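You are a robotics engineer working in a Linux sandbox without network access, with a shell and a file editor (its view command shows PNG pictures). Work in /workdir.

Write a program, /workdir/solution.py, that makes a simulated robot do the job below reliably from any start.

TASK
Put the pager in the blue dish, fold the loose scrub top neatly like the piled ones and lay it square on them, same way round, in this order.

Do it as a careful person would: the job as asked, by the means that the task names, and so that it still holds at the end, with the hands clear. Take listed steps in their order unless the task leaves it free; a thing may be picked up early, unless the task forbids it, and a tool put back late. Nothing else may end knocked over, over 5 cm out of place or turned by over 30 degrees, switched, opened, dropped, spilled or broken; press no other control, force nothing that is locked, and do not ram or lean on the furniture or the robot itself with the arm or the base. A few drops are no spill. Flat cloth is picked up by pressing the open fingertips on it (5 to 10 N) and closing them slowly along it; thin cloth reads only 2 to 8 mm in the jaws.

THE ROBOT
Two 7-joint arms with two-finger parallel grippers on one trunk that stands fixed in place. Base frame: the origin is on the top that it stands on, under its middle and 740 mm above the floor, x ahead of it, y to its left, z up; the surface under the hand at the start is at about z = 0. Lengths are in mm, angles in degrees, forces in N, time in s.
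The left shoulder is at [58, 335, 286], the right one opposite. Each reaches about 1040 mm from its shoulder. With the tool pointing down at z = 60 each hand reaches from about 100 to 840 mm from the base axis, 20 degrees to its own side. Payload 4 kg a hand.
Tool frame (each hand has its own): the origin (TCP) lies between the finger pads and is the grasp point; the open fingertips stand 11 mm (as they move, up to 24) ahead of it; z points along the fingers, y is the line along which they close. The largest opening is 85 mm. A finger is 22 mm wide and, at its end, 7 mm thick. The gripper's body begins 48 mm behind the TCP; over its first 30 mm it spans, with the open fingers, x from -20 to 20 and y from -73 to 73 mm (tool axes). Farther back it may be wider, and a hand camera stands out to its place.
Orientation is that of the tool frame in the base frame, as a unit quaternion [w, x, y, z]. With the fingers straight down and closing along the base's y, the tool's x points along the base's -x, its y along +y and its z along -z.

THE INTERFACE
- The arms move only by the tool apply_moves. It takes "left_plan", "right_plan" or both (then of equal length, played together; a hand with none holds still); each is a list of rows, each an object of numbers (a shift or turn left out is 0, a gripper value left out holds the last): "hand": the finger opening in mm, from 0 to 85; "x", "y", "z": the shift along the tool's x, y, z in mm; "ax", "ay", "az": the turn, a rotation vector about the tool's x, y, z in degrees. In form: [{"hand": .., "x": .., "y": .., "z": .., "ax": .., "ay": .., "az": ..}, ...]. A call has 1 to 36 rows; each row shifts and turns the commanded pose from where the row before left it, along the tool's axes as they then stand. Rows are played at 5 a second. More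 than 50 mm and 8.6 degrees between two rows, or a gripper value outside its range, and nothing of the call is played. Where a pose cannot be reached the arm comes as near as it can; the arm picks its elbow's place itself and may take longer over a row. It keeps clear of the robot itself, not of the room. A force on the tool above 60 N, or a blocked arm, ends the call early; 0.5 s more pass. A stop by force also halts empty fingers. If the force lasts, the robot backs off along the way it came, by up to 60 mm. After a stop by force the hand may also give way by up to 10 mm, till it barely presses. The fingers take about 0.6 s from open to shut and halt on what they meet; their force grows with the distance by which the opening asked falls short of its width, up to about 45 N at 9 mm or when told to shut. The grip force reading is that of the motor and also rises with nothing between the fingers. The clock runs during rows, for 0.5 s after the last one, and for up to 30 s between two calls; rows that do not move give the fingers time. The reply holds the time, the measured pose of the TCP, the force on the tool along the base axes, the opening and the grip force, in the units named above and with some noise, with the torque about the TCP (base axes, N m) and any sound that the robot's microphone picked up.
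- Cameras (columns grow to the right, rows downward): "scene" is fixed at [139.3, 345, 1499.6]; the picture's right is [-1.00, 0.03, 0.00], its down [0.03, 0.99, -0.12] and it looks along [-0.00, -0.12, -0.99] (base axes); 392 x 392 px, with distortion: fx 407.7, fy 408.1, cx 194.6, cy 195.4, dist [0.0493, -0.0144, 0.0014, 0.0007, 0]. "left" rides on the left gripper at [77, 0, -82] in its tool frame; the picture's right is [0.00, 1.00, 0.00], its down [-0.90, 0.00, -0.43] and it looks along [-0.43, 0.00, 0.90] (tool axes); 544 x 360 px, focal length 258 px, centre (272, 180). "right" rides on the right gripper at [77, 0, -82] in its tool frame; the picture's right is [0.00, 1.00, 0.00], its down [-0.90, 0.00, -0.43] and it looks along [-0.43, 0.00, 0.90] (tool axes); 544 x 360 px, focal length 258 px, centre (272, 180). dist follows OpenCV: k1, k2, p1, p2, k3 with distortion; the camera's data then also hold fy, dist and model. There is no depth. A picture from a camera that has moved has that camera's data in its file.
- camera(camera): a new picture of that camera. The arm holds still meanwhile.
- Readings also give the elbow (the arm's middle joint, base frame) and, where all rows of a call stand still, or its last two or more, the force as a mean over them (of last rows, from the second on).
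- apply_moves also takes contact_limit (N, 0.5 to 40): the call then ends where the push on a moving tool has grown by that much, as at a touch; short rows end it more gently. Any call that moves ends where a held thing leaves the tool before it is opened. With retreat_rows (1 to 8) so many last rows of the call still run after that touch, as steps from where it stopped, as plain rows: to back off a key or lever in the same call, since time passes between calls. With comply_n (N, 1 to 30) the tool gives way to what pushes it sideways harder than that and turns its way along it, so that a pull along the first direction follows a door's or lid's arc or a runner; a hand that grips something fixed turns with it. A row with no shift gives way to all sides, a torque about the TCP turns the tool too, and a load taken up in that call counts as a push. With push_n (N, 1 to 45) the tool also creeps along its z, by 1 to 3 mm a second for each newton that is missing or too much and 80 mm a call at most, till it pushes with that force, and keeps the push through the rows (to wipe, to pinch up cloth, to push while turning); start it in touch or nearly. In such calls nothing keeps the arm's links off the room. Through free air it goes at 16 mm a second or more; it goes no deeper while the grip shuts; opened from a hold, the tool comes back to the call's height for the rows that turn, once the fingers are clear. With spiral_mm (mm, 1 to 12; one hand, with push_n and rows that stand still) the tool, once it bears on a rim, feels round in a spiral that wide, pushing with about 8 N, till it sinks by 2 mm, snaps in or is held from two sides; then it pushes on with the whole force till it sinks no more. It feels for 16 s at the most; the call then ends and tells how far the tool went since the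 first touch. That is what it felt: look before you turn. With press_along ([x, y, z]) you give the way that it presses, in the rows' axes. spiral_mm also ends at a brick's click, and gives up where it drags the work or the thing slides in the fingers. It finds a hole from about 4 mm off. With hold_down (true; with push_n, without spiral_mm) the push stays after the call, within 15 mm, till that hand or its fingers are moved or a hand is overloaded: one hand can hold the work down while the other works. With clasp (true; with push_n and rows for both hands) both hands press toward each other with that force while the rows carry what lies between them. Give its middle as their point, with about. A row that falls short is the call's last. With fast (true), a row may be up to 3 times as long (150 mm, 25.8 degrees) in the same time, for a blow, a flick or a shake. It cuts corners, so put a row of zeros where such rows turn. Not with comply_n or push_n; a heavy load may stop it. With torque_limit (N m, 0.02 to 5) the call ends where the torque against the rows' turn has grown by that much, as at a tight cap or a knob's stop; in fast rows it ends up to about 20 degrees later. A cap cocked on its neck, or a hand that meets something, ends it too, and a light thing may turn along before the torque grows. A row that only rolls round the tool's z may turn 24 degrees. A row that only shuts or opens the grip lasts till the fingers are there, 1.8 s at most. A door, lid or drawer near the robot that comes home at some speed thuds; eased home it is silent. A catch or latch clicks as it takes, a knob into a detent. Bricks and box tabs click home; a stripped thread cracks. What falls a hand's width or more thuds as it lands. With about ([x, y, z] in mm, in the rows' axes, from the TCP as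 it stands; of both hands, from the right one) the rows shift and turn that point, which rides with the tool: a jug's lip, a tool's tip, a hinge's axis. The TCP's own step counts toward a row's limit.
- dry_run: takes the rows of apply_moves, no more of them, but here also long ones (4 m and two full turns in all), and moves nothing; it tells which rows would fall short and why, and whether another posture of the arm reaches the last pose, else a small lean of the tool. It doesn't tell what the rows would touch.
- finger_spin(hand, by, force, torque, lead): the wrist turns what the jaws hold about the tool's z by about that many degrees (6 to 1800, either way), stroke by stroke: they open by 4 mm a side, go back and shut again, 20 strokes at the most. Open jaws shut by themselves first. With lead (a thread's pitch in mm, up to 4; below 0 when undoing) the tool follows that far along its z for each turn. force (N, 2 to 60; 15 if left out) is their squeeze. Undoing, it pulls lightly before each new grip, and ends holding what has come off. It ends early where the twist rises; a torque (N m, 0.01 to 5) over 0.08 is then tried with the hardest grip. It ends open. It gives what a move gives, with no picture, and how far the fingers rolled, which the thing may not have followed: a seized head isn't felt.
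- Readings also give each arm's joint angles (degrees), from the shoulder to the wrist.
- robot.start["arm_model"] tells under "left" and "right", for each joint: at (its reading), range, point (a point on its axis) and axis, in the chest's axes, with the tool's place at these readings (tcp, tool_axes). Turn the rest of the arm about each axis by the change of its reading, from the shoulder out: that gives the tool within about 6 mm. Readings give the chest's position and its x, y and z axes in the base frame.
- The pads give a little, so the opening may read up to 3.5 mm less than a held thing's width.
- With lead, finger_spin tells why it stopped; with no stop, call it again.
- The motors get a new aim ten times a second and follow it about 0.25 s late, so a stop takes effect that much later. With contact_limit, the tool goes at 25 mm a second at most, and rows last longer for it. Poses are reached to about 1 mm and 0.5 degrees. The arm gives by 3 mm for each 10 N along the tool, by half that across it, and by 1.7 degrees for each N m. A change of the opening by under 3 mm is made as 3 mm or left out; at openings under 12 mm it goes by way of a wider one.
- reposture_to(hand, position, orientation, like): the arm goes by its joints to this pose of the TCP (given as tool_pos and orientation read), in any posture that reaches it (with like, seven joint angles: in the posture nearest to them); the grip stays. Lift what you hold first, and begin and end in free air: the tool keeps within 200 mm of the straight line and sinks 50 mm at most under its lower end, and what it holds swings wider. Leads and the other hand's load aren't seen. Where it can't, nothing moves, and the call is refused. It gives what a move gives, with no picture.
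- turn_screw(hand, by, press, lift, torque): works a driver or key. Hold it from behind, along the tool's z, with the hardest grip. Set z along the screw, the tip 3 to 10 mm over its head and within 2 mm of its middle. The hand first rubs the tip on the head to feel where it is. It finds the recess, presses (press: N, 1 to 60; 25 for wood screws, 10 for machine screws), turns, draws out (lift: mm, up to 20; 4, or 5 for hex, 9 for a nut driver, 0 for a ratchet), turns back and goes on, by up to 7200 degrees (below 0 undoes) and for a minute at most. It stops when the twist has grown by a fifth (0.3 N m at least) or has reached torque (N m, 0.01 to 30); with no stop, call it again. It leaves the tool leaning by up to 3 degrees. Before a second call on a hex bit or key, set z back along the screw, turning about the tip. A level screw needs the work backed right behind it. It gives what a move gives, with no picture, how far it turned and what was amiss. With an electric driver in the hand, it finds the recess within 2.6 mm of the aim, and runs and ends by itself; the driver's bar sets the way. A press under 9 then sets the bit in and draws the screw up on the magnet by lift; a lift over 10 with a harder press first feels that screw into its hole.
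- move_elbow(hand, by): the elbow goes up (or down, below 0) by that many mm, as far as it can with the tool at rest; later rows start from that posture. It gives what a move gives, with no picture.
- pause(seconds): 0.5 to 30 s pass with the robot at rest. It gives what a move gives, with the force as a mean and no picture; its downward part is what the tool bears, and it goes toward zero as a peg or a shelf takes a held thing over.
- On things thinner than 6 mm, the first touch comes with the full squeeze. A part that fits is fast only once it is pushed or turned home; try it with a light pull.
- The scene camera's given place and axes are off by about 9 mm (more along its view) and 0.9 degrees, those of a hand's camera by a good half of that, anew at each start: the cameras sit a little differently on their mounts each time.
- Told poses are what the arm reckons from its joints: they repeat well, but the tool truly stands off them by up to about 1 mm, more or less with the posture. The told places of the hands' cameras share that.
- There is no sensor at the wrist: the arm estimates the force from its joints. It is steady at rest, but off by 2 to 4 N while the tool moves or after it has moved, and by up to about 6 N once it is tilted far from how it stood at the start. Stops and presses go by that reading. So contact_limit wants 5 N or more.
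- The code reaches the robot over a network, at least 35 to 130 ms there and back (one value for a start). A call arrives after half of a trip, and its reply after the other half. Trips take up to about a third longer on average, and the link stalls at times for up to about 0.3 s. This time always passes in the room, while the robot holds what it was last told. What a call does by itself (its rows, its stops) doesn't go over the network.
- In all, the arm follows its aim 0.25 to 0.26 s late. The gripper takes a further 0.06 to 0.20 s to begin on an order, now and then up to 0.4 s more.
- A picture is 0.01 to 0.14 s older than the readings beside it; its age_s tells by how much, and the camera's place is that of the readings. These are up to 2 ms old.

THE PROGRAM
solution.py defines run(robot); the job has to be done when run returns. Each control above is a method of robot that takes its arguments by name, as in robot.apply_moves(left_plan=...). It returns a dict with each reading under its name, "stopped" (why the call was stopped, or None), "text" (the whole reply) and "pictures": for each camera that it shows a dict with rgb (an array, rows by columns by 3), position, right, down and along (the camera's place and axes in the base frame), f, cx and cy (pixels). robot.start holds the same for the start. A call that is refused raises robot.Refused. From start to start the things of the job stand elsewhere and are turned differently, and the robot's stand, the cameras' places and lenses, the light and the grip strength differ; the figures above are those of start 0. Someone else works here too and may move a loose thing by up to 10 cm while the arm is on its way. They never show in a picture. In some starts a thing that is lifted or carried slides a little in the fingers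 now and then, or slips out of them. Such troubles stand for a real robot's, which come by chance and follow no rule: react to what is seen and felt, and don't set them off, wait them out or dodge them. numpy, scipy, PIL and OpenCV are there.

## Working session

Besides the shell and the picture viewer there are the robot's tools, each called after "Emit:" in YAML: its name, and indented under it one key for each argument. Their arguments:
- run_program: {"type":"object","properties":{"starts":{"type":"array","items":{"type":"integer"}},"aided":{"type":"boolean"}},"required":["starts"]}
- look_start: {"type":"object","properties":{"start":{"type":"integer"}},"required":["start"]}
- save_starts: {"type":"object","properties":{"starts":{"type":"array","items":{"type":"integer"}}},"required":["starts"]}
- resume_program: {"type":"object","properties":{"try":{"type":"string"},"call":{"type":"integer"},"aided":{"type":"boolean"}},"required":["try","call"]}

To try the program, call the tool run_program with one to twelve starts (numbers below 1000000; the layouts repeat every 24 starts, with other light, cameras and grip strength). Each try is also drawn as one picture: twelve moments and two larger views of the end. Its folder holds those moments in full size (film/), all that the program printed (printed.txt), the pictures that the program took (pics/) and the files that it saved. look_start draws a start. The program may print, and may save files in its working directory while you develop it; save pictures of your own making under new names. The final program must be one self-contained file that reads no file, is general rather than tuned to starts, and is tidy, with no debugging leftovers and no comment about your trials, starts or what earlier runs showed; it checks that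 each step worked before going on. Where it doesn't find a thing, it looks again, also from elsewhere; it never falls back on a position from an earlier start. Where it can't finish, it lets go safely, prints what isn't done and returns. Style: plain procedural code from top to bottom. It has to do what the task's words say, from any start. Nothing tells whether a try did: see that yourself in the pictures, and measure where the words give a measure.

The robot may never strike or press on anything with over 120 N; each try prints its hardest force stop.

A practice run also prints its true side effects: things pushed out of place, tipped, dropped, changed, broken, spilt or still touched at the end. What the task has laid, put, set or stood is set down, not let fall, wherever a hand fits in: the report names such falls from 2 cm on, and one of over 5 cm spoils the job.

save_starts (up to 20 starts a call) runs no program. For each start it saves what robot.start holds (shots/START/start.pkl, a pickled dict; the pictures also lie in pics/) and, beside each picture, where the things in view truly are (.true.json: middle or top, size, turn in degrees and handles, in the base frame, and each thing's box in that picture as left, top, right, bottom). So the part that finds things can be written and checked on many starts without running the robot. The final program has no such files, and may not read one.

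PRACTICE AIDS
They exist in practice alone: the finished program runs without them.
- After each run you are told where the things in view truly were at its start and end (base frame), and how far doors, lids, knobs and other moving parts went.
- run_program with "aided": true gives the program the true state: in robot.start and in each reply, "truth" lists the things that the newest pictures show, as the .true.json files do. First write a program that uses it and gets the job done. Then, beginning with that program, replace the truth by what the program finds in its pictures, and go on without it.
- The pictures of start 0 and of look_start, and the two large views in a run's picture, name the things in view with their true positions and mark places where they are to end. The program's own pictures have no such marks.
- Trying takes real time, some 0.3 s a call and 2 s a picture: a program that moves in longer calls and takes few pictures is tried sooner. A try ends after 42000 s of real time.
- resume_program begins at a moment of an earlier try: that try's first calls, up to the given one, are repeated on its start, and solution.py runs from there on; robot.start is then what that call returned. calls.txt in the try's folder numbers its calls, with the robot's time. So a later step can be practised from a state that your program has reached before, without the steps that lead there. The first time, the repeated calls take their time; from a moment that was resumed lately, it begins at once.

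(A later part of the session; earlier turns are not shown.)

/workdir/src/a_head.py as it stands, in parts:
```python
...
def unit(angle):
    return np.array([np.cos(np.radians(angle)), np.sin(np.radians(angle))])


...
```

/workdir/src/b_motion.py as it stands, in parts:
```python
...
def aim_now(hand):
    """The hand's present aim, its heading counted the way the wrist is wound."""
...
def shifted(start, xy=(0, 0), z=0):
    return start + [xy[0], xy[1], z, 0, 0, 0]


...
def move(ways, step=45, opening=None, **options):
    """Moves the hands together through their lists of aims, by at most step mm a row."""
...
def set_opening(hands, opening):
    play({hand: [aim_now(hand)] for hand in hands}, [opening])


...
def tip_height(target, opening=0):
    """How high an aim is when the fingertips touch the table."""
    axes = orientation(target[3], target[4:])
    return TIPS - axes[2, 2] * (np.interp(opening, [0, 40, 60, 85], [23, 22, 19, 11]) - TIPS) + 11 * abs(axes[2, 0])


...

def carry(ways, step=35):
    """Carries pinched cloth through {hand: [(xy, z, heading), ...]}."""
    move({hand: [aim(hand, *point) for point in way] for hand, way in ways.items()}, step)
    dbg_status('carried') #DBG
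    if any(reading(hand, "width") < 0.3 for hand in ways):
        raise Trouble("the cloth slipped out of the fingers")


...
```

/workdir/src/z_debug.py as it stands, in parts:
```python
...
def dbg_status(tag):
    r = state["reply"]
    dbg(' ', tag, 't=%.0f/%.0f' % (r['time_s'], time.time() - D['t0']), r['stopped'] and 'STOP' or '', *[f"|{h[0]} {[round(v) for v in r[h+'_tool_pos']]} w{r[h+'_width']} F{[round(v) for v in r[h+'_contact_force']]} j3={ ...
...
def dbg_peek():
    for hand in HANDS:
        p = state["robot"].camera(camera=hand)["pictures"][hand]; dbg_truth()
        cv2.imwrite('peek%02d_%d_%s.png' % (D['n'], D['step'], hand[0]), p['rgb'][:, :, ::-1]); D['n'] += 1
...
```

```bash
cd /workdir; head -c 29000 src/d_steps.py
```

```text
# ---------------------------------------------------------------- looking

def look(hand):
    """A prepared picture from a hand's camera; the first ones also tell how it sits on its mount."""
    picture = state["robot"].camera(camera=hand)["pictures"][hand]
    dbg_look(hand, picture) #DBG
    pose, opening, errors = pose_of(hand), reading(hand, "width"), state["mount errors"][hand]
    if opening > 80 and len(errors) < 5:
        error = mount_error(picture, pose, opening)
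        if error is not None:
            errors.append(error)
            dbg('  mount', hand, error * [1, 1, 1, 57.3]) #DBG
    return prepare(picture, pose, opening, np.median(errors, 0) if errors else np.zeros(4))


def viewpoint(hand, xy, z, heading):
    """An aim at height z that shows xy; where the hand has to lean, it stays back."""
    lean, inward = 6 * unit(heading) * (z > 350), -unit(outward(hand, xy))
    for back in range(0, 400, 20):
        target = aim(hand, xy + back * inward, z, heading, lean)
        if z * np.tan(np.radians((lean - target[4:]) @ inward)) < back + 40:
            break
    return target


def hover(spots):
    """Brings the open hands to where they show {hand: (xy, z, heading)}."""
    travel({hand: viewpoint(hand, *spot) for hand, spot in spots.items()})


def seek(hand, name, spot, find):
    """Looks from (xy, z, heading) till find() sees the thing, from higher up and other sides if need be."""
    xy, z, heading = spot
    for higher, turn in ((0, 0), (100, -35), (min(300, 520 - z), 25)):
        hover({hand: (xy, z + higher, heading + turn)})
        found = find([look(hand)])
        if found is not None:
            return found
        dbg('  not seen:', name) #DBG
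    raise Trouble(f"could not find {name}")


def easy_heading(hand, xy, heading):
    """This heading or its opposite: the one that winds the wrist less and keeps the camera off the robot."""
    out = outward(hand, xy)

    def trouble(angle):
        posts = (np.zeros(2), SHOULDER[HANDS[hand == "left"]][:2])
        return abs(angle - out) + 2 * max(0, 150 - min(norm(xy + 77 * unit(angle) - post) for post in posts))

    return min((out + wrap(heading + turn - out) for turn in (0, 180)), key=trouble)


# ---------------------------------------------------------------- places
# In the room's frame x = 0 is the table's far edge and y = 0 the side of the pile.
# The top is folded in a lane along the robot's front: x = 0 is its near fold, y = 0 its hem.

def room(x, y):
    return to_base(state["room"], (x, y))


def in_room(xy):
    return to_local(state["room"], xy)


def lane(x, y):
    return to_base(state["lane"], (x, y))


def facing(angle):
    return state["lane"][1] + angle


def off_pile(points):
    return clearance(state["pile"], PILE_SIZE, points)


def set_room(edge, pile):
    side = to_local(edge, to_base(pile, PILE_OUTLINE))[:, 1].max() + 8
    state["room"], state["pile"] = (to_base(edge, (0, side)), edge[1]), pile


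def set_lane():
    """Lays the lane clear of the pile, the dish, the arms' feet and the table's edges.

    Its side is 1 if it lies to the robot's left, where both hands reach the hem, and -1 if it
    lies to the right, where both reach the shoulders.
    """
    origins = np.stack(np.meshgrid(np.arange(80, 190, 3.0), np.arange(-600, 0, 3.0)), -1).reshape(-1, 1, 2)
    cloth = [(x, y) for x in range(0, 391, 39) for y in (0, 40, 80, 120, 250, 400, 550)]
    choices = []
    for angle in range(-15, 16):
        frames = (origins, angle)
        pile = off_pile(to_base(frames, cloth)).min(1)
        hand, collar = (clearance(state["dish"], DISH_SIZE, to_base(frames, points)).min(1) for points in
                        ([(-45, 640), (0, 655)], [(60, 685), (135, 670), (210, 685), (340, 625)]))
        depths = -in_room(to_base(frames, [(415, 550), (275, 650), (0, 0)]))[..., 0]
        feet = -to_local(frames, [SHOULDER[name][:2] for name in HANDS])[..., 0].max(1)
        wishes = ((pile, 44, 4), (pile, 56, 0.1), (hand, 12, 2), (collar, 0, 0.1), (feet, 100, 0.5),
                  (depths.min(1), 22, 1), (TABLE_DEPTH - depths.max(1), 0, 2))
        cost = sum(weight * np.maximum(least - gap, 0) ** 2 for gap, least, weight in wishes)
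        ahead, aside = (to_base(frames, (0, -HEM / 2))[:, 0] @ axes_of((0, angle)).T).T
        cost = cost + 2 * angle ** 2 + 0.1 * (ahead - 167) ** 2 + 0.02 * (abs(aside) - 210) ** 2
        choices.append((cost.min(), angle, origins[cost.argmin(), 0]))
    _, angle, origin = min(choices)
    state["lane"] = (origin, float(angle))
    state["side"] = 1 if lane(0, -HEM / 2)[1] > 0 else -1


# ---------------------------------------------------------------- the steps

def survey():
    """Finds the table's edge, the pile, the loose top, the dish and the pager."""
    finders = {"edge": find_table_edge,
               "pile": lambda pictures: find_pile(pictures, (450, 0), 850, 50),
               "top": lambda pictures: find_loose_top(pictures, (450, 0), 850),
               "dish": lambda pictures: find_dish(pictures, (450, 0), 850),
               "pager": lambda pictures: find_pager(pictures[-1:], (350, -200), 550)
               or find_pager(pictures[-2:-1], (350, 200), 550)}
    found = dict.fromkeys(finders)
    for spots in (((380, 300), (380, -300)), ((450, 50), (680, -470)), ((250, 600), (300, -100))):
        travel({hand: aim(hand, spot, 490, 0, (12, 0)) for hand, spot in zip(HANDS, spots)})
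        pictures = [look(hand) for hand in HANDS]
        found = {name: found[name] or find(pictures) for name, find in finders.items()}
        if all(found.values()):
            state.update(found)
            set_room(found["edge"], found["pile"])
            dbg('survey', {k: (v[0].round().tolist(), round(v[1], 1)) for k, v in found.items()}) #DBG
            return
    raise Trouble("could not find the " + " or the ".join(name for name in found if not found[name]))


def locate_pager(hand, near):
    """The pager's frame as seen from right above it."""
    for _ in range(4):
        pager = seek(hand, "the pager", (near[0], 150, easy_heading(hand, near[0], near[1])),
                     lambda pictures: find_pager(pictures, near[0], 1.1 * reading(hand, "tool_pos")[2]))
        dbg('  pager', pager[0], round(pager[1]), round(state['score'], 2)) #DBG
        if norm(pager[0] - pose_of(hand)[0][:2]) < 25 and pose_of(hand)[0][2] < 200:
            break
        near = pager
    return pager


def pick_pager(hand, pager):
    """Grips the pager across its width, with the fingertips just clear of what it lies on."""
    heading = easy_heading(hand, pager[0], pager[1])
    move({hand: [aim(hand, pager[0], z, heading, level=True) for z in (90, 50)]}, opening=70)
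    move({hand: [aim(hand, pager[0], 22, heading, level=True)]}, 10, contact_limit=8)
    if state["reply"]["stopped"]:
        rise([hand], 5)
    set_opening([hand], 37)
    if abs(reading(hand, "width") - PAGER_SIZE[1]) > 6:
        raise Trouble("the fingers missed the pager")
    return aim_now(hand)[2]


def bring_pager(hand, grip_height):
    """Carries the pager low over the table and sets it down in the dish, wherever that now is."""
    start, dish, z = aim_now(hand), state["dish"], grip_height + 45
    heading = easy_heading(hand, dish[0], dish[1] + 90)
    ys = in_room(start[:2])[1], in_room(dish[0])[1]
    way = [shifted(start, z=45)]
    if abs(ys[1] - ys[0]) > 250:
        way += [aim(hand, room(-150, y), z, turn) for y, turn in zip(np.linspace(*ys, 5)[[1, 3]], (start[3], heading))]
    move({hand: way + [aim(hand, dish[0], z, heading)]}, 35)
    seen = find_outline([look(hand)], "dish", rectangle(DISH_SIZE), dish, DISH_HEIGHT - 2)
    for higher in (130, 260):
        if seen is None:
            move({hand: [aim(hand, dish[0], z + higher, heading)]})
            seen = find_dish([look(hand)], dish[0], 300)
    if seen is None:
        raise Trouble("could not find the dish")
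    state["dish"], heading = seen, heading + wrap(seen[1] + 90 - heading, 180)
    move({hand: [aim(hand, seen[0], height, heading, level=True) for height in (z, z - 12)]})
    for limit in (6, 8):
        move({hand: [aim(hand, seen[0], 22, heading, level=True)]}, 10, contact_limit=limit)
        if aim_now(hand)[2] < grip_height + 9:
            break
    if reading(hand, "width") < PAGER_SIZE[1] - 6:
        raise Trouble("the pager slipped out of the fingers")
    dbg_status('set down') #DBG
    set_opening([hand], 62)
    rise([hand], 60)


def put_pager_in_dish():
    upright = np.zeros((1, 2))
    hand = min(HANDS, key=lambda hand: sum(strain(hand, xyz(state[name][0], 25), upright)[0]
                                           for name in ("pager", "dish")))
    other = HANDS[hand == "left"]
    hover({other: (SHOULDER[other][:2] + (330, 150 if other == "left" else -150), 350, 0)})
    pager = state["pager"]
    for _ in range(7):
        pager = locate_pager(hand, pager)
        if norm(pager[0] - state["dish"][0]) < 200:
            state["dish"] = seek(hand, "the dish", (state["dish"][0], 220, aim_now(hand)[3]),
                                 lambda pictures: find_dish(pictures, state["dish"][0], 300))
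            corners = to_local(state["dish"], to_base(pager, rectangle(PAGER_SIZE)))
            dbg('  in dish', abs(corners).max(0)) #DBG
            if np.all(abs(corners) < np.array(DISH_SIZE) / 2):
                return
        try:
            bring_pager(hand, pick_pager(hand, pager))
        except Trouble as trouble:
            print(f"Taking the pager anew: {trouble}.")
            let_go()
        now = aim_now(hand)
        pager = (now[:2], now[3])
    raise Trouble("the pager would not stay in the fingers")


def over_pile(turn=-90):
    return state["pile"][0], 440, state["pile"][1] + turn


def locate_pile(turn=-90):
    pile = seek("right", "the pile", over_pile(turn),
                lambda pictures: find_pile(pictures, state["pile"][0], 420, state.get("pile height", 60) - 10))
    dbg('pile', pile[0], round(pile[1], 1)) #DBG
    return pile


def measure_pile():
    """Finds the pile's place and, by a light touch, its height."""
    set_room(state["edge"], locate_pile())
    xy, heading = state["pile"][0], aim_now("right")[3]
    move({"right": [aim("right", xy, 150, heading, level=True)]})
    move({"right": [aim("right", xy, 20, heading, level=True)]}, 10, contact_limit=7)
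    state["pile height"] = aim_now("right")[2] - tip_height(aim_now("right"), 85)
    dbg_status('pile height %.1f' % state["pile height"]) #DBG
    rise(["right"], 150)


def locate_shoulder():
    """The loose top's frame as seen from right above its flat shoulder."""
    top = state["top"]
    for _ in range(4):
        hover({"left": (to_base(top, (-55, -230)), 150, top[1] - 28)})
        seen = find_outline([look("left")], "cloth", neck_outline(-330, -60), top, 3, 30)
        if seen is not None and norm(to_local(top, to_base(seen, (-55, -230))) - (-55, -230)) < 20:
            return seen
        middle = to_base(top, (-150, -50))
        top = seen or seek("left", "the loose top", (middle, 480, top[1]),
                           lambda pictures: find_loose_top(pictures, middle, 600))
    raise Trouble("could not find the loose top's shoulder")


def spread_top():
    """Lifts the top by a shoulder and the hem's corner on that side, and lays it out in the lane, face up."""
    set_lane()
    dbg('lane', state["lane"], state["side"]) #DBG
    top, flip = locate_shoulder(), 90 * (state["side"] - 1)
    pinch({"left": (to_base(top, (shoulder_x(232) - 6.5, -232)), top[1] - 28, 0)})
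    carry({"left": [(to_base(top, (-70, -120)), 220, top[1] + 20)]})
    corner = seek("right", "the hem's corner", (to_base(top, (-145, -365)), 170, top[1] + 150 + flip),
                  lambda pictures: find_hem_corner(pictures, top))
    dbg('corner', corner[0], round(corner[1])) #DBG
    pinch({"right": (to_base(corner, (23, 23)), corner[1] + 90 + flip, 0)}, height=-1)
    near = 115 + max(to_local(state["lane"], SHOULDER[hand][:2])[0] for hand in HANDS)
    far = 453
    while far > 350 and (min(off_pile(lane(far - 5, y)) for y in (25, 125)) < 40 or in_room(lane(far, 605))[0] > 20):
        far -= 5
    dbg('near', near, 'far', far) #DBG
    way = [(238, 630), (near + 120, 600), (near, far - near + 35), (far - 300, 340), (far, 40)]
    left = [(278, 425, 330, 45), (258, 545, 500, 70)] + [(x, 605, z, 70) for x, z in way]
    right = [(238, 85, 250, 130), (248, 50, 500, 100)] + [(min(x, far - 5), 25, z, 90) for x, z in way]
    carry({"left": [(lane(x, y), z, facing(turn)) for x, y, z, turn in left],
           "right": [(lane(x, y), z, facing(turn + flip)) for x, y, z, turn in right]})
    release(facing(0), [(5, 0, 0), (7, 15, 0)], opening=40)
    state["body"] = (lane(far - 212, 665), facing(90))


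def look_at_top(right, left, find_hem):
    """Looks at both ends of the top as it lies in the lane.

    Gives the picture of the neck, the neck's frame and what find_hem() sees in the body's frame.
    """
    body, heading = state["body"], facing(90 * state["side"])
    spots = {hand: (to_base(body, (x, -30)), 280, heading) for hand, x in zip(HANDS, (-60, HEM + 60))}
    hover(spots)

    def find_neck(pictures):
        neck = find_outline(pictures, "cloth", neck_outline(right, left), body, 4)
        return neck and (pictures, neck)

    pictures, neck = seek("left", "the collar", spots["left"], find_neck)
    state["body"] = (neck[0], facing(90))
    dbg('neck', neck[0], round(neck[1] - facing(90), 1)) #DBG
    return pictures, neck, seek("right", "the hem", spots["right"], find_hem)


def hem_near(pictures, y):
    """The hem's edge at y of the body's frame; its usual place if it touches the pile."""
    hem = edge_point(pictures, state["body"], (HEM, y), 180, z=3)
    return np.array([HEM, y]) if hem is None and off_pile(to_base(state["body"], (HEM, y))) < 33 else hem


def table_width(frame, point):
    """How far the table reaches from a point of a frame, straight across the lane."""
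    return -in_room(to_base(frame, point))[0] / unit(facing(0) - state["room"][1])[0]


def turn_over():
    """Lifts the top by its far fold line and lays it face down toward the robot, that side folded in."""
    _, neck, hem = look_at_top(-150, 130, lambda pictures: hem_near(pictures, -164))
    spots = to_base(neck, (shoulder_x(155) - 18, -155)), to_base(state["body"], hem + (22, 0))
    dbg('hem', hem, 'spots', spots) #DBG
    heading = facing(90 * state["side"])
    pinch({hand: (spot, heading, 0) for hand, spot in zip(HANDS, spots)})
    past_edge = table_width(state["lane"], (0, 450)) < 460
    hang = [(488, 520), (488, 400)] if past_edge else [(560, 540), (470, 450)]
    way = [(to_local(state["lane"], spots[0])[0] - 28, 100), (338, 540), *hang, (288, 300), (70, 110), (0, 33)]
    carry({hand: [(lane(x, y), z, heading) for x, z in way] for hand, y in zip(HANDS, (631, 25))})
    release(facing(180), [(20, 0, 0), (22, 15, 0)])
    state["body"] = (lane(135, 666), facing(90))


def fold_far_side():
    """Folds the far side in by its sleeve and the hem's corner."""
    pictures, _, (near, far) = look_at_top(-250, 60, lambda shown: find_strip_end(shown, state["body"], (125, 255)))
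    body, heading = state["body"], facing(90 * state["side"])
    reach = min(table_width(body, (-120, 0)) - 20, 300)
    sleeve = edge_point(pictures, body, (shoulder_x(reach - 15), 15 - reach), 0, 20, 3)
    fold = edge_point(pictures, body, (-100, 138), 90)
    if sleeve is None or fold is None:
        raise Trouble("the top does not lie flat")
    half = np.clip(SHOULDER_WIDTH - fold[1] + 4, 134, 148)
    spots = {"left": np.array([sleeve[0] - 36, -reach]), "right": far + (22, 22)}
    travels = {"left": 2 * (reach - half - 27), "right": 2 * (near[1] - far[1] - 22 - HEM_WIDTH - 22)}
    dbg('near', near, 'far', far, 'fold', fold, 'sleeve', sleeve, 'reach', reach, 'travels', travels) #DBG
    pinch({hand: (to_base(body, spot), heading, 0) for hand, spot in spots.items()}, height=0)
    ways = {}
    for hand, spot in spots.items():
        radius = (travels[hand] - 18) / 2
        arc = [(18 + radius * (1 - c), 29 + 0.9 * radius * s) for c, s in map(unit, range(30, 180, 30))]
        ways[hand] = [(to_base(body, spot + (0, y)), z, heading) for y, z in arc + [(travels[hand], 36)]]
    carry(ways, 25)
    release(facing(180), [(31, 0, 0), (33, 15, 0)])


def look_at_strip():
    """Checks the top as folded lengthwise. Gives the picture of its neck, its hem's corners and its chest's middle."""
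    halves = (SHOULDER_WIDTH / 2,) * 2
    pictures, _, corners = look_at_top(-110, 110, lambda pictures: find_strip_end(pictures, state["body"], halves))
    sides = [edge_point(pictures, state["body"], (-150, side * halves[0]), side * 90, 160) for side in (1, -1)]
    dbg('strip', corners, sides, [edge_point(pictures, state["body"], (x, -141), -90, 8) for x in (-40, -70, -100, -130)]) #DBG
    if any(side is None for side in sides) or corners[0][1] - corners[1][1] > HEM_WIDTH + 45:
        raise Trouble("the sides did not stay folded")
    return pictures, corners, (sides[0] + sides[1]) / 2


def bite_corners(left, right, toward):
    """Bites two corners of the strip, given in the body's frame. Gives the frame of that end, x along the strip."""
    spots = dict(zip(HANDS, to_base(state["body"], [left, right])))
    middle = (spots["left"] + spots["right"]) / 2
    end = (middle, azimuth(to_base(state["body"], toward) - middle))
    heading = end[1] - 90 * state["side"]
    hover({hand: (spot, 200, heading) for hand, spot in spots.items()})
    pinch({hand: (spot, heading, 0) for hand, spot in spots.items()}, 42, 3, end[1], 4)
    state["bites"] = {hand: to_local(end, spot) for hand, spot in spots.items()}
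    dbg_peek() #DBG
    return end


def carry_end(*legs):
    """Carries the bitten end along legs of (frame, [(x, z, slope of the cloth), ...]); a slanting end stays so."""
    carry({hand: [(to_base(frame, (x - inset * unit(slope)[0], 0.99 * y)), 24 + z - inset * unit(slope)[1],
                   frame[1] - 90 * state["side"]) for frame, way in legs for x, z, slope in way]
           for hand, (inset, y) in state["bites"].items()})


def lay_end_down(frame, way):
    """Brings the bitten end down low and taut along a way, and strokes it flat."""
    carry_end((frame, way))
    release(frame[1], [(0, -3, 0), (55, -3, 0), (57, 15, 0)])


def fold_hem_over():
    """Draws the strip toward the pile by its hem, and folds the hem over to the shoulders: face down."""
    _, (near, far), chest = look_at_strip()
    hem = bite_corners(far + (15, 6), near + (15, -6), chest)
    carry_end((hem, [(27, 80, 130), (57, 200, 110), (-23, 260, 130), (-133, 260, 140), (22, 280, 90), (110, 265, 60)]))
    guess = (to_base(hem, (402 - COLLAR_TIP, 0)), hem[1])
    pictures = [look(hand) for hand in HANDS]
    neck = ((find_outline(pictures, "cloth", neck_outline(-125, 125), guess, 4) or guess)[0], hem[1])
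    sides = [edge_point(pictures, neck, (-110, side * SHOULDER_WIDTH / 2), side * 90, 100) for side in (1, -1)]
    chest = to_base(neck, (-110, 0) if any(side is None for side in sides) else (sides[0] + sides[1]) / 2)
    chest = (chest, azimuth(chest - hem[0]))
    dbg('mid-arc', neck[0], sides, 'axis', hem[1], chest[1]) #DBG
    lay_end_down(chest, [(-105, 190, 45), (-48, 90, 25), (-20, 36, 10), (0, 18, 0)])
    state["packet"] = (to_base(chest, (110 + COLLAR_TIP - PILE_SIZE[0] / 2, 0)), chest[1])


def fold_shoulders_over():
    """Draws the strip beside the pile by its shoulders, and folds them over the hem: face up.

    The hands stay low, or the sleeves would fall open.
    """
    pictures, corners, _ = look_at_strip()
    shoulders = find_shoulders(pictures, state["body"])
    dbg('shoulders', shoulders) #DBG
    if shoulders is None:
        raise Trouble("could not find the strip's shoulders")
    neck = bite_corners(shoulders[0] + (-25, -6), shoulders[1] + (-25, 6), np.mean(corners, 0))
    guess = (room(-385, 232), state["room"][1] + 192)
    carry_end((neck, [(-15, 50, 150)]),
              (guess, [(-420, 80, 140), (-575, 100, 130), (-450, 130, 100), (-340, 110, 50), (-170, 100, 25)]))
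    pictures = [look(hand) for hand in HANDS]
    sides = [edge_point(pictures, guess, (-70, side * HEM_WIDTH / 2), side * 90, 80, 10, 70) for side in (1, -1)]
    end = edge_point(pictures, guess, (0, 0), 0, 220, 6, 70)
    hem = to_base(guess, (0 if end is None else end[0], 0 if any(side is None for side in sides) else sum(sides)[1] / 2))
    hem = (hem, azimuth(hem - to_base(guess, (-575, 0))))
    dbg('mid-arc', sides, end, in_room(hem[0]), hem[1] - state["room"][1]) #DBG
    lay_end_down(hem, [(-60, 80, 25), (-15, 55, 20), (8, 32, 10), (28, 14, 0)])
    state["packet"] = (to_base(hem, (85 - PILE_SIZE[0] / 2, 0)), hem[1])


def fold_across():
    if state["side"] > 0:
        fold_hem_over()
    else:
        fold_shoulders_over()


def press_and_slide(ways, z, push):
    """Presses the open fingertips lightly on the cloth at height z and slides it along {hand: [(xy, heading), ...]}."""
    paths = {}
    for hand, way in ways.items():
        aims = [aim(hand, xy, z + 19, heading, level=True) for xy, heading in way]
        paths[hand] = [shifted(target, z=tip_height(target, 60) - 19) for target in aims]
    move({hand: [shifted(path[0], z=75)] for hand, path in paths.items()}, opening=60)
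    move({hand: [shifted(path[0], z=10), path[0]] for hand, path in paths.items()}, 25)
    play({hand: path[:1] * 3 + path for hand, path in paths.items()}, push_n=push)
    dbg_status('slid') #DBG
    rise(ways)


def turn_packet():
    """Slides the folded top round so that both hands reach its collar, clear of the robot's post."""
    if state["side"] > 0:
        (x, y, turn), lag, presses = (-275, 238, 24), 12, (85, -130)
    else:
        (x, y, turn), lag, presses = (-160, 215, 172), 4, (-130, 80)
    start, angle = state["packet"]
    end, turn = room(x, y), wrap(state["room"][1] + turn - angle)
    frames = [(start + (end - start) * share, angle + turn * share) for share in np.linspace(0, 1, 11)]
    press_and_slide({hand: [(to_base(frame, (press, 0)), frame[1] + 90 * (state["side"] - 1)) for frame in frames]
                     for hand, press in zip(HANDS, presses)}, 17, 4)
    state["packet"] = (end, angle + turn + lag)


def lay_on_pile():
    """Takes the packet by its shoulders and lays it on the pile, fold first; a face-down one turns over on the way."""
    guess, side = state["packet"], state["side"]
    spot = (guess[0], 440, guess[1] - 90 * side)
    hover({"left": spot, "right": over_pile(90)})
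    views = [locate_pile(turn) for turn in (90, -90)]
    pile = ((views[0][0] + views[1][0]) / 2, views[0][1] + wrap(views[1][1] - views[0][1]) / 2)
    packet, length = seek("left", "the folded top", spot, lambda pictures: find_packet(pictures, guess))
    heading = packet[1] - 90 * side
    hover({hand: (to_base(packet, (-35, y * side)), 140, heading) for hand, y in zip(HANDS, (150, -55))})
    shoulders = find_shoulders([look(hand) for hand in HANDS], packet)
    dbg('packet', packet, 'length', length, 'near', shoulders) #DBG
    if shoulders is None:
        raise Trouble("could not find the folded top's shoulders")
    packet, half = (to_base(packet, shoulders.mean(0)), packet[1]), (shoulders[0, 1] - shoulders[1, 1]) / 2 - 42
    grips = {"left": (half, 0) if side > 0 else (half + 8, 45), "right": (-half, 0)}
    opening, creep, hem = 85, 36, 2 * length - 640
    inside = float(np.clip(hem + 35 - opening, 5, 30))
    dbg('inside', inside) #DBG
    pinch({hand: (to_base(packet, (-inside - opening / 2, y * side)), heading, lean) for hand, (y, lean) in grips.items()},
          opening, -2, packet[1] + 180, 10, creep, inside + 8)
    dbg_peek() #DBG
    hang = length - inside - opening

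    def ways(frame, way):
        return {hand: [(to_base(frame, (x, y)), 24 + z, frame[1] - 90, lean * unit(frame[1] - 90)) for x, z in way]
                for hand, (y, lean) in grips.items()}

    held = (to_base(packet, (-inside - opening / 2 - creep, 0)), heading + 90)
    carry(ways(held, [(x * side, z) for x, z in ((-10, 60), (-50, 190), (-110, 310), (-130, 400))]))
    fold = (to_base(pile, (3 - length / 2, 0)), pile[1] + 180)
    between = ((to_base(held, (-130 * side, 0)) + fold[0]) / 2, held[1] + wrap(fold[1] - held[1]) / 2)
    carry(ways(between, [(0, 430)]))
    way = (30, hang + 70), (30, hang + 25), (20, hang - 10), (-25, hang - 55), (-120, hang - 130), (70 - hang, 90), (-hang, 25)
    carry(ways(fold, [(x, z + state["pile height"]) for x, z in way]), 30)
    dbg_peek() #DBG
    if side > 0:
        release(pile[1], [(44, 0, 12), (88 + inside, -4, 24), (123 + inside, -12, 24)])
    else:
        unpinch(pile[1], opening, creep + inside)
    state["pile"] = pile


def check_result():
    """Looks whether the top lies square on the pile, lettering up."""
    pile, z = state["pile"], state["pile height"]

    def find(pictures):
        words = lettering(pictures, pile[0], 200, z + 22)
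        return words and (*words, patches(pictures, "cloth", pile[0], 400, z + 12)[0]["border"])

    hover({"left": (room(-200, 400), 300, facing(0)), "right": over_pile()})
    middle, angle, border = seek("right", "the lettering", over_pile(), find)
    shift = to_local(pile, middle) - LETTERING - (PILE_SIZE[0] / 2 - COLLAR_TIP, 0)
    overhang = abs(to_local(pile, border)).max(0) - np.array(PILE_SIZE) / 2
    dbg('lettering', shift, wrap(angle - pile[1] - 90, 180), 'overhang', overhang) #DBG
    dbg_extra() #DBG
    if max(*abs(shift), *overhang) > 30 or abs(wrap(angle - pile[1] - 90, 180)) > 12:
        raise Trouble("the top does not lie square on the pile")


def let_go():
    """Lowers what the hands hold till it rests, opens them and lifts them clear."""
    holding = [hand for hand in HANDS if 0.3 < reading(hand, "width") < PAGER_SIZE[1] + 6]
    if holding:
        move({hand: [shifted(aim_now(hand), z=min(0, 26 - aim_now(hand)[2]))] for hand in holding}, contact_limit=8)
    low = [hand for hand in HANDS if aim_now(hand)[2] < 200]
    if low or holding:
        set_opening(set(low + holding), 62)
        rise(set(low + holding), 100)


STEPS = [("finding the things", survey), ("putting the pager in the dish", put_pager_in_dish),
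         ("measuring the pile", measure_pile), ("spreading the top", spread_top),
         ("turning it over", turn_over), ("folding its far side", fold_far_side),
         ("folding it across", fold_across), ("turning the packet", turn_packet),
         ("laying it on the pile", lay_on_pile), ("checking that it lies square", check_result)]


def run(robot):
    state.update({"robot": robot, "reply": robot.start, "mount errors": {hand: [] for hand in HANDS}})
    first = dbg_begin(robot) #DBG
    for index, (_, step) in enumerate(STEPS):
        if dbg_step(index, first): continue #DBG
        try:
            step()
        except (Trouble, robot.Refused) as trouble:
            print(f"Stopped: {trouble}. Not done: {', '.join(name for name, _ in STEPS[index:])}.")
            try:
                let_go()
            except (Trouble, robot.Refused) as trouble:
                print(f"Could not clear the hands: {trouble}.")
            return
    print("The pager is in the dish and the folded top lies on the pile.")
```

```bash
cd /workdir; cat src/z_debug.py; cat dev/build.sh dev/exp.sh dev/bview.sh dev/both.sh; cat dev/x_hem2.py; ls runs | tail -8; cat runs/048_start64/log.txt | cut -c1-220 | tail -70
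```

```text
# dev only
import os, pickle, time
np.set_printoptions(precision=1, suppress=True, linewidth=200)
RESUME = None  #RESUME
STOP = 99
D = {"t0": time.time(), "n": 0, "truth": None}
def fmt(a):
    if isinstance(a, (float, np.floating)): return '%.4g' % a
    if isinstance(a, dict): return '{' + ', '.join(f'{k}: {fmt(v)}' for k, v in a.items()) + '}'
    if isinstance(a, (list, tuple)): return '(' + ' '.join(map(fmt, a)) + ')'
    return str(a)
def dbg(*a):
    with open('log.txt', 'a') as f: print(*map(fmt, a), file=f)
def dbg_status(tag):
    r = state["reply"]
    dbg(' ', tag, 't=%.0f/%.0f' % (r['time_s'], time.time() - D['t0']), r['stopped'] and 'STOP' or '', *[f"|{h[0]} {[round(v) for v in r[h+'_tool_pos']]} w{r[h+'_width']} F{[round(v) for v in r[h+'_contact_force']]} j3={round(r[h+'_joint angles'][2])}" for h in HANDS])
def dbg_call(paths, first, options):
    if state["reply"]["stopped"]: dbg('   STOPPED', state["reply"]["stopped"][:90])
    for h, p in paths.items():
        t = p[min(len(p), first + 36) - 1]; pos, R = pose_of(h)
        e = norm(pos - pose_at(t)[0]); a = np.degrees(Rotation.from_matrix(R.T @ orientation(t[3], t[4:])).magnitude())
        if (e > 6.5 or a > 2.5) and not options: dbg('   SHORT', h, round(e, 1), round(a, 1), t.round(), reading(h, 'joint angles'))
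def dbg_truth():
    for t in D["truth"] or []:
        if t['name'] == 'teal scrub top' and t['centre'] != D.get('last'):
            f = lambda a: [int(v) for v in a]; c = t['own_corners']; D['last'] = t['centre']
            dbg('   TRUE H-', f(c[0]), 'H+', f(c[1]), 'T+', f(c[2]), 'T-', f(c[3]), 'neck', f(t['neck']), 'top', t['top_z'])
            if D['step'] >= 8:
                fr = state['packet'] if t['centre'][2] < 40 else state['pile']
                if D['step'] == 9 or t['centre'][2] < 40: dbg('   CORNERS', [tuple(f(to_local(fr, q[:2]))) + (int(q[2]),) for q in t['corners']], 'neck', f(to_local(fr, t['neck'][:2])), 'H', [f(to_local(fr, q[:2])) for q in c[:2]], t['lies_open'])
def dbg_look(hand, picture):
    dbg_truth()
    pickle.dump((picture, pose_of(hand), reading(hand, 'width'), state["mount errors"][hand]), open('look%02d_%d_%s.pkl' % (D['n'], D['step'], hand[0]), 'wb')); D['n'] += 1
def dbg_peek():
    for hand in HANDS:
        p = state["robot"].camera(camera=hand)["pictures"][hand]; dbg_truth()
        cv2.imwrite('peek%02d_%d_%s.png' % (D['n'], D['step'], hand[0]), p['rgb'][:, :, ::-1]); D['n'] += 1
class Spy:
    def __init__(s, robot): s.robot = robot; s.Refused = robot.Refused; s.calls = 0
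    def __getattr__(s, name):
        def call(**k):
            s.calls += 1; r = getattr(s.robot, name)(**k)
            if name == 'camera': D["truth"] = r.get('truth')
            return r
        return call
def dbg_begin(robot):
    state["robot"] = Spy(robot)
    if not RESUME or robot.start.get('time_s', 9) < 1: return 0
    state.update(pickle.load(open(f'/workdir/runs/{RESUME[0]}/state{RESUME[1]}.pk', 'rb')))
    state["reply"] = robot.start if 'left_tool_pos' in robot.start else robot.pause(seconds=0.5)
    return RESUME[1]
def dbg_step(index, first):
    if index < first or index > STOP: return True
    D['step'] = index
    pickle.dump({k: v for k, v in state.items() if k not in ('robot', 'reply')}, open(f'state{index}.pk', 'wb'))
    dbg('==', index, STEPS[index][0], 'calls', state["robot"].calls, 't=%.0f/%.0f' % (state["reply"]['time_s'], time.time() - D['t0']))
def dbg_extra(): pass
def dbg_packet(): pass
#!/bin/bash
# build.sh [final | RUN STEP]
cd /workdir
if [ "$1" = final ]; then cat src/[a-y]_*.py | grep -v '#DBG' > solution.py
else cat src/[a-z]_*.py > solution.py
  [ -n "$1" ] && sed -i "s/^RESUME = None/RESUME = ('$1', $2)/" solution.py
fi
python3 -m py_compile solution.py && wc -l solution.py; python3 -m pyflakes solution.py 2>/dev/null
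#!/bin/bash
# exp.sh file : sources + experiment file -> solution.py
cd /workdir; cat src/[a-z]_*.py "$1" > solution.py; python3 -m py_compile solution.py && echo built
#!/bin/bash
# bview.sh RUN : packet, end view, and the last peeks / mid-arc looks
cd /workdir; dev/both.sh $1; python3 - <<PY
import cv2,glob,pickle,numpy as np
R='runs/$1/'; pad=lambda m,h,w: cv2.copyMakeBorder(m[:h,:w],0,max(0,h-m.shape[0]),0,max(0,w-m.shape[1]),0)
ims=[pickle.load(open(f,'rb'))[0]['rgb'][:,:,::-1] for f in sorted(glob.glob(R+'look*_6_*.pkl'))[-2:]]+[cv2.imread(f) for f in sorted(glob.glob(R+'peek*_8_*'))]
ims=[cv2.resize(m,(363,240),interpolation=cv2.INTER_AREA) for m in ims][-8:]; ims+=[ims[0]*0]*(8-len(ims))
cv2.imwrite('dev/t.png',np.hstack([pad(cv2.imread('dev/a0.png'),480,340),pad(cv2.imread('dev/b0.png'),480,370),np.vstack([np.hstack(ims[0:6:2]),np.hstack(ims[1:6:2])]),np.vstack(ims[6:])])[:,:])
PY
#!/bin/bash
# both.sh RUN.. : packet, end view and peeks of each run -> dev/t.png
cd /workdir; i=0
for R in "$@"; do
L=$(ls runs/$R | grep "look.*_8_l" | head -1 | cut -c5-8)
RES=1.0 python3 dev/packview.py $R:$L >/dev/null 2>&1 && cp dev/t.png dev/a$i.png || python3 -c "import cv2,numpy as np; cv2.imwrite('dev/a$i.png',np.zeros((425,340,3),'u1'))"
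RES=1.0 python3 dev/endview.py $R >/dev/null 2>&1 && cp dev/t.png dev/b$i.png || python3 -c "import cv2,numpy as np; cv2.imwrite('dev/b$i.png',np.zeros((460,370,3),'u1'))"
python3 dev/tile.py dev/c$i.png 2 0.62 runs/$R/peek*_8_*.png >/dev/null 2>&1 || python3 -c "import cv2,numpy as np; cv2.imwrite('dev/c$i.png',np.zeros((446,674,3),'u1'))"
i=$((i+1)); done
python3 -c "
import cv2,numpy as np
rows=[]
for i in range($i):
    ims=[cv2.imread(f'dev/{k}{i}.png') for k in 'abc']
    rows.append(np.hstack([cv2.copyMakeBorder(m[:460],0,max(0,460-m.shape[0]),0,0,0) for m in ims]))
w=max(r.shape[1] for r in rows)
cv2.imwrite('dev/t.png',np.vstack([cv2.copyMakeBorder(r,0,0,0,w-r.shape[1],0) for r in rows]))"

def run(robot):
    state.update(pickle.load(open('/workdir/runs/039_start92/state7.pk', 'rb')))
    state["robot"] = Spy(robot); state["reply"] = robot.pause(seconds=0.5); D['step'] = 6
    u = unit(88.18)
    ends = {"left": np.array([447., 147]), "right": np.array([190., 152])}
    way = [(-105, 190), (-48, 90), (-20, 36), (0, 18)]
    carry({h: [(ends[h] + (x + 15) * u, 24 + z, -1.8) for x, z in way] for h in HANDS})
    release(88.18, [(0, -3, 0), (55, -3, 0), (57, 15, 0)])
    look("left")
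    for index in (7, 8, 9):
        dbg_step(index, 0)
        try: STEPS[index][1]()
        except Trouble as t: print(t); return
045_start64
045_start67
045_start72
046_start64
046_start82
047_start32
047_start46
048_start64
== 6 folding it across calls 0 t=161/949
   TRUE H- (321 -510 20) H+ (195 -481 21) T+ (403 42 5) T- (390 44 31) neck (374 158 2) top 37
  mount left [ 3.5 -3.   5.6 -0.5]
  outline cloth moved [ -1.  -15.2] -1.6 share 0.9
neck [374.9 155. ] -1.6
strip ([-665.5  161.5] [-674.  -121.5]) ([-150.   149.5] [-150.  -140.5]) ([ -40.  -141.5] [ -70.  -140.5] [-100.  -141.5] [-130.  -140.5])
shoulders [[   5.5  152.5]
 [  -4.5 -140.5]]
  pinch t=178/1088  |l [230, 160, 28] w6.1 F[0, -2, 8] j3=-15 |r [504, 108, 28] w4.8 F[0, 1, 8] j3=-31
   TRUE H- (328 -497 21) H+ (198 -467 21) T+ (406 57 5) T- (394 59 30) neck (372 164 8) top 36
  carried t=186/1175  |l [346, -43, 122] w3.6 F[0, 0, 2] j3=-15 |r [583, -193, 118] w2.3 F[0, 2, -1] j3=-32
   TRUE H- (410 -316 21) H+ (300 -237 21) T+ (525 -110 34) T- (541 -39 10) neck (476 -90 96) top 135
mid-arc ([-70. 132.] [ -70. -156.]) [28.5  0. ] [-415.4  237.8] -169.1
  carried t=189/1214  |l [216, -227, 39] w3.6 F[1, 1, 5] j3=-13 |r [448, -378, 39] w2.3 F[1, 3, 2] j3=-27
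== 7 turning the packet calls 15 t=194/1266
  slid t=202/1320  |l [647, -34, 26] w60.9 F[-2, 0, 4] j3=3 |r [479, -162, 26] w60.9 F[-2, -1, 5] j3=-42
== 8 laying it on the pile calls 19 t=203/1334
   TRUE H- (451 -259 15) H+ (384 -166 17) T+ (517 -190 19) T- (556 -122 12) neck (409 -223 7) top 40
   CORNERS ((-143 -146 15) (160 -156 10) (165 122 9) (-146 124 19)) neck (172 -6) H ((165 48) (154 -65)) 0.28
pile [ 770.5 -454.3] 234.4
pile [ 756.9 -453.5] 234.3
  packet L 342 W 282 285 [[   3.5  143.5]
 [  14.5 -143.5]]
packet ([ 407.2 -218. ] -140.2) length 329.2 near [[  -2.5  142.5]
 [   4.5 -148.5]]
inside 5
  pinch t=228/1454  |l [385, -70, 27] w10.5 F[-1, -3, 11] j3=27 |r [531, -245, 31] w10.5 F[-1, 2, 7] j3=-12
   TRUE H- (504 -232 27) H+ (399 -136 23) T+ (521 -189 20) T- (561 -121 12) neck (445 -193 15) top 55
   CORNERS ((-142 -146 16) (93 -154 21) (110 121 37) (-147 126 19)) neck (126 -5) H ((107 62) (123 -78)) 0.23
   SHORT left 6.9 1.3 [497.   6. 424. -50.  29. -35.] (-36.4 30 -96.5 98 43.1 44 -19.3)
  carried t=233/1549  |l [492, 15, 413] w10.1 F[-1, -2, 0] j3=-96 |r [635, -157, 419] w10.1 F[0, 3, 0] j3=-6
  carried t=235/1585  |l [622, -115, 448] w10.1 F[0, -1, 1] j3=-69 |r [779, -273, 452] w10.1 F[1, 1, 0] j3=-8
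  carried t=241/1698  |l [616, -443, 99] w9.7 F[1, -1, 2] j3=-34 |r [800, -577, 106] w10.1 F[0, 1, 1] j3=-8
   TRUE H- (772 -570 96) H+ (653 -507 95) T+ (783 -478 83) T- (824 -436 64) neck (705 -545 79) top 133
   TRUE H- (745 -596 78) H+ (652 -527 74) T+ (782 -478 83) T- (824 -436 64) neck (690 -566 60) top 114
== 9 checking that it lies square calls 40 t=245/1745
   untwist left [384. -12. 300.  -9.   0.   0.] (10.8 35.8 -64.9 78 32.4 85.3 -64.5)
   -> (45.7 22.9 -1.1 78.8 0.4 78.4 -37.8)
lettering [10.9 21.8] 16.74 overhang [-10.4  30.7]
```

```bash
cd /workdir; dev/bview.sh 048_start64 2>&1 | tail -5; ls runs/048_start64 runs/048_start64/film; cat runs/048_start64/calls.txt | cut -c1-100 | tail -45
```

```text
runs/048_start64:
calls.txt
film
film.png
log.txt
look00_6_l.pkl
look01_6_r.pkl
look04_6_l.pkl
look05_6_r.pkl
look06_8_r.pkl
look07_8_r.pkl
look08_8_l.pkl
look09_8_l.pkl
look10_8_r.pkl
look17_9_r.pkl
peek02_6_l.png
peek03_6_r.png
peek11_8_l.png
peek12_8_r.png
peek13_8_l.png
peek14_8_r.png
peek15_8_l.png
peek16_8_r.png
pics
printed.txt
solution.py
state6.pk
state7.pk
state8.pk
state9.pk

runs/048_start64/film:
00_0s.png
01_23s.png
02_41s.png
03_64s.png
04_81s.png
05_104s.png
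06_116s.png
07_144s.png
08_167s.png
09_199s.png
10_224s.png
11_254s.png
62 159.5 s apply_moves
63 160.7 s apply_moves
64 162.1 s apply_moves
65 162.2 s camera
66 162.4 s camera
67 166.6 s apply_moves
68 169.4 s apply_moves
69 178.4 s apply_moves
70 178.5 s camera
71 178.7 s camera
72 185.6 s apply_moves
73 185.7 s camera
74 185.9 s camera
75 188.6 s apply_moves
76 190.7 s apply_moves
77 192.8 s apply_moves
78 193.8 s apply_moves
79 197.2 s apply_moves
80 198.6 s apply_moves
81 202.0 s apply_moves
82 203.2 s apply_moves
83 206.4 s apply_moves
84 206.5 s camera
85 212.2 s apply_moves
86 212.3 s camera
87 212.5 s camera
88 218.5 s apply_moves
89 218.6 s camera
90 218.7 s camera
91 224.3 s apply_moves
92 228.2 s apply_moves
93 228.3 s camera
94 228.4 s camera
95 233.0 s apply_moves
96 234.9 s apply_moves
97 240.7 s apply_moves
98 240.8 s camera
99 240.9 s camera
100 243.3 s apply_moves
101 243.4 s camera
102 243.5 s camera
103 244.7 s apply_moves
104 250.4 s apply_moves
105 254.1 s reposture_to
106 254.2 s camera
```

View /workdir/dev/t.png

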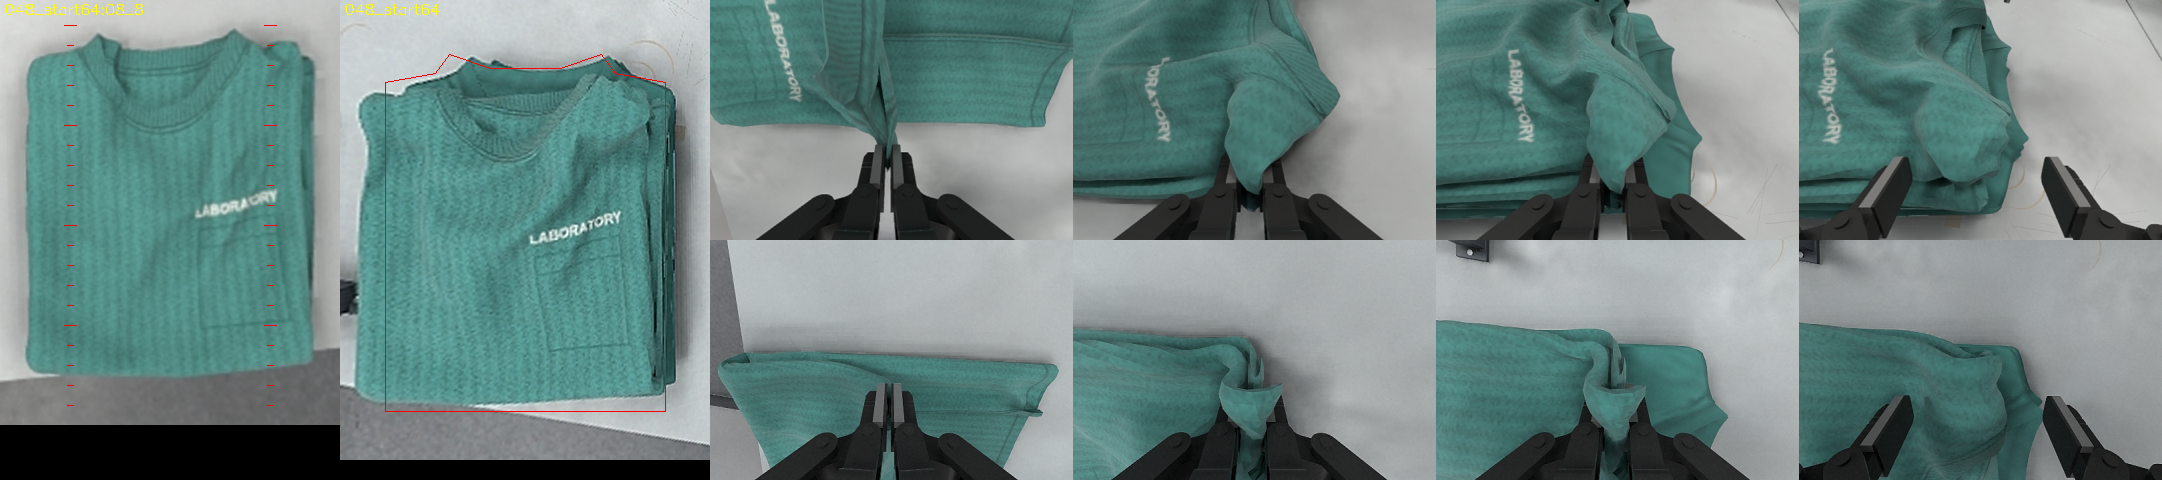

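View /workdir/runs/048_start64/film.png

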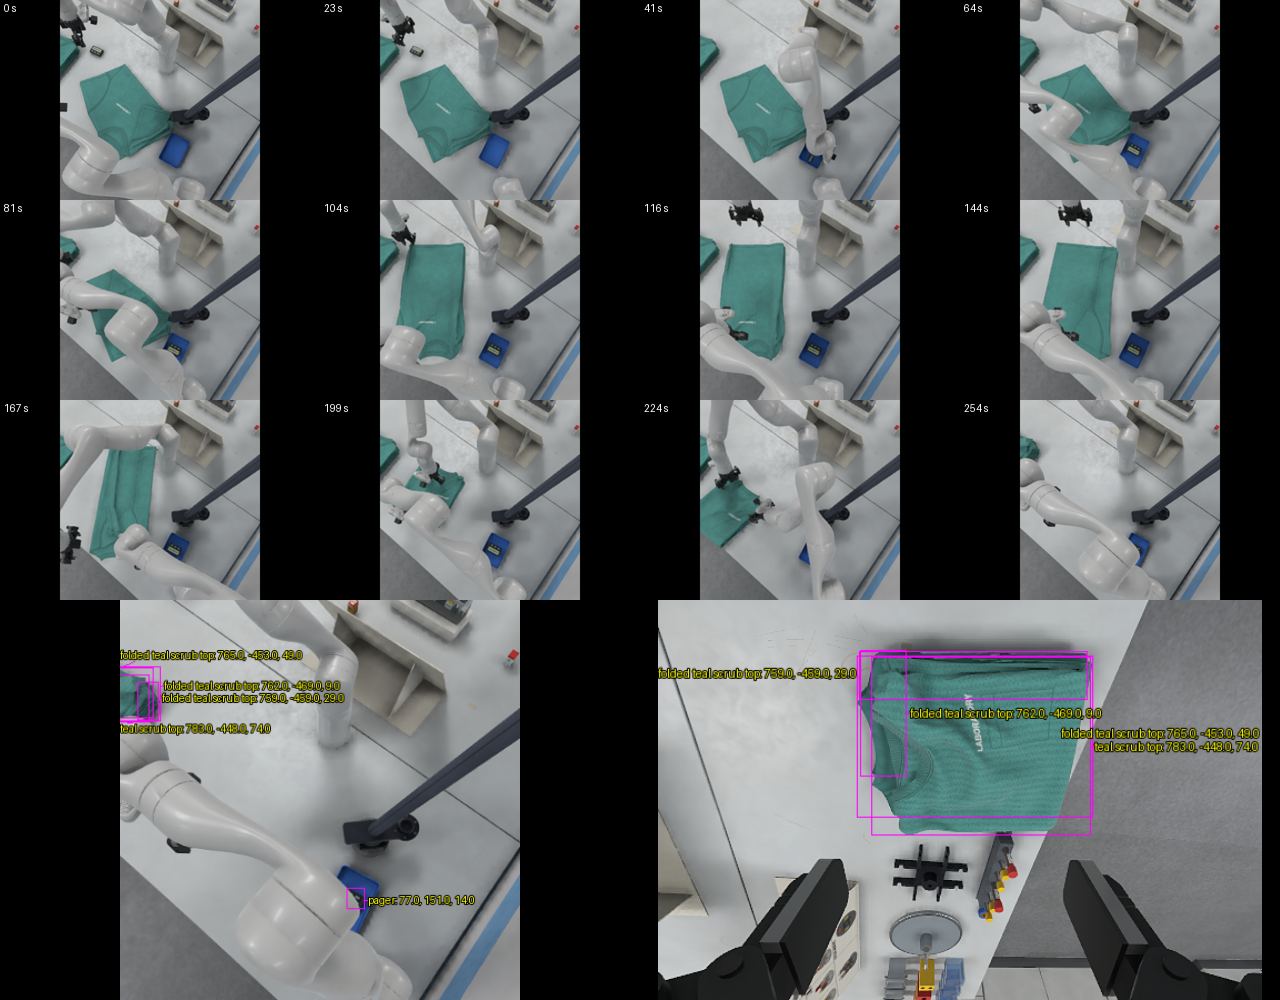

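```bash
cd /workdir; python3 - <<'EOF'
import re
p='src/d_steps.py'; s=open(p).read()
s=s.replace("""(-450, 130, 100), (-340, 110, 50), (-170, 100, 25)]))""","""(-450, 130, 100), (-340, 115, 50), (-170, 115, 28)]))""")
s=s.replace("""[(-60, 80, 25), (-15, 55, 20), (8, 32, 10), (28, 14, 0)]""","""[(-60, 120, 22), (10, 115, 20), (36, 70, 12), (48, 32, 6), (52, 14, 0)]""")
s=s.replace("""    grips = {"left": (half, 0) if side > 0 else (half + 8, 45), "right": (-half, 0)}
""","""    grips = {"left": (half, 0 if side > 0 else 56), "right": (-half, 0)}
""")
s=s.replace("""y * side)), heading, lean) for hand, (y, lean) in grips.items()},
          opening, -2, packet[1] + 180, 10, creep, inside + 8)
    dbg_peek() #DBG
""","""y * side)), heading, 0) for hand, (y, _) in grips.items()},
          opening, -2, packet[1] + 180, 10, creep, inside + 8)
    if side < 0:
        lean_grip("left", grips["left"][1])
    dbg_peek() #DBG
""")
open(p,'w').write(s)
p='src/b_motion.py'; s=open(p).read()
s=s.replace('''def carry(ways, step=35):''','''def lean_grip(hand, lean):
    """Leans a hand that has pinched up a ridge along that ridge, its grip loosened so as not to twist it."""
    start = aim_now(hand)
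    target = np.array([*start[:4], *(lean * unit(start[3]))])
    target[2] = tip_height(target) + 5
    set_opening([hand], 30)
    move({hand: [shifted(start, z=4), target]})
    set_opening([hand], 0)
    dbg_status('leaned') #DBG


def carry(ways, step=35):''')
open(p,'w').write(s)
EOF
dev/build.sh 046_start64 6; python3 dev/mock.py B 16 2>&1 | tail -12 | cut -c1-200; dev/build.sh 046_start64 6
```

```text
1250 solution.py
      ! left [ 642. -119.  445.] strain 0 lean 56 [ 41. -38.] rel 12
      ! right [ 791. -268.  451.] strain 0 lean 33 [32.  6.] rel 62
  carried t=167/7  |l [642, -119, 445] w4 F[0, 0, 0] j3=0 |r [791, -268, 451] w4 F[0, 0, 0] j3=0
      ! left [ 625. -447.   97.] strain 0 lean 60 [ 45. -39.] rel 18
      ! right [ 795. -575.  107.] strain 0 lean 52 [14. -2.] rel 46
  carried t=173/7  |l [625, -447, 97] w4 F[0, 0, 0] j3=0 |r [795, -575, 107] w4 F[0, 0, 0] j3=0
      ! left [ 595. -489.   97.] strain 15 lean 60 [ 45. -39.] rel 21
      ! left [ 595. -489.  182.] strain 15 lean 60 [ 45. -39.] rel 21
== 9 checking that it lies square calls 104 t=176/7
      ! left [384. -22. 300.] strain 0 lean 57 [-0. -0.] rel 40
lettering [-4.4 -2.8] 0.02032 overhang [-12.6   3.3]
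The pager is in the dish and the folded top lies on the pile.
1250 solution.py
```

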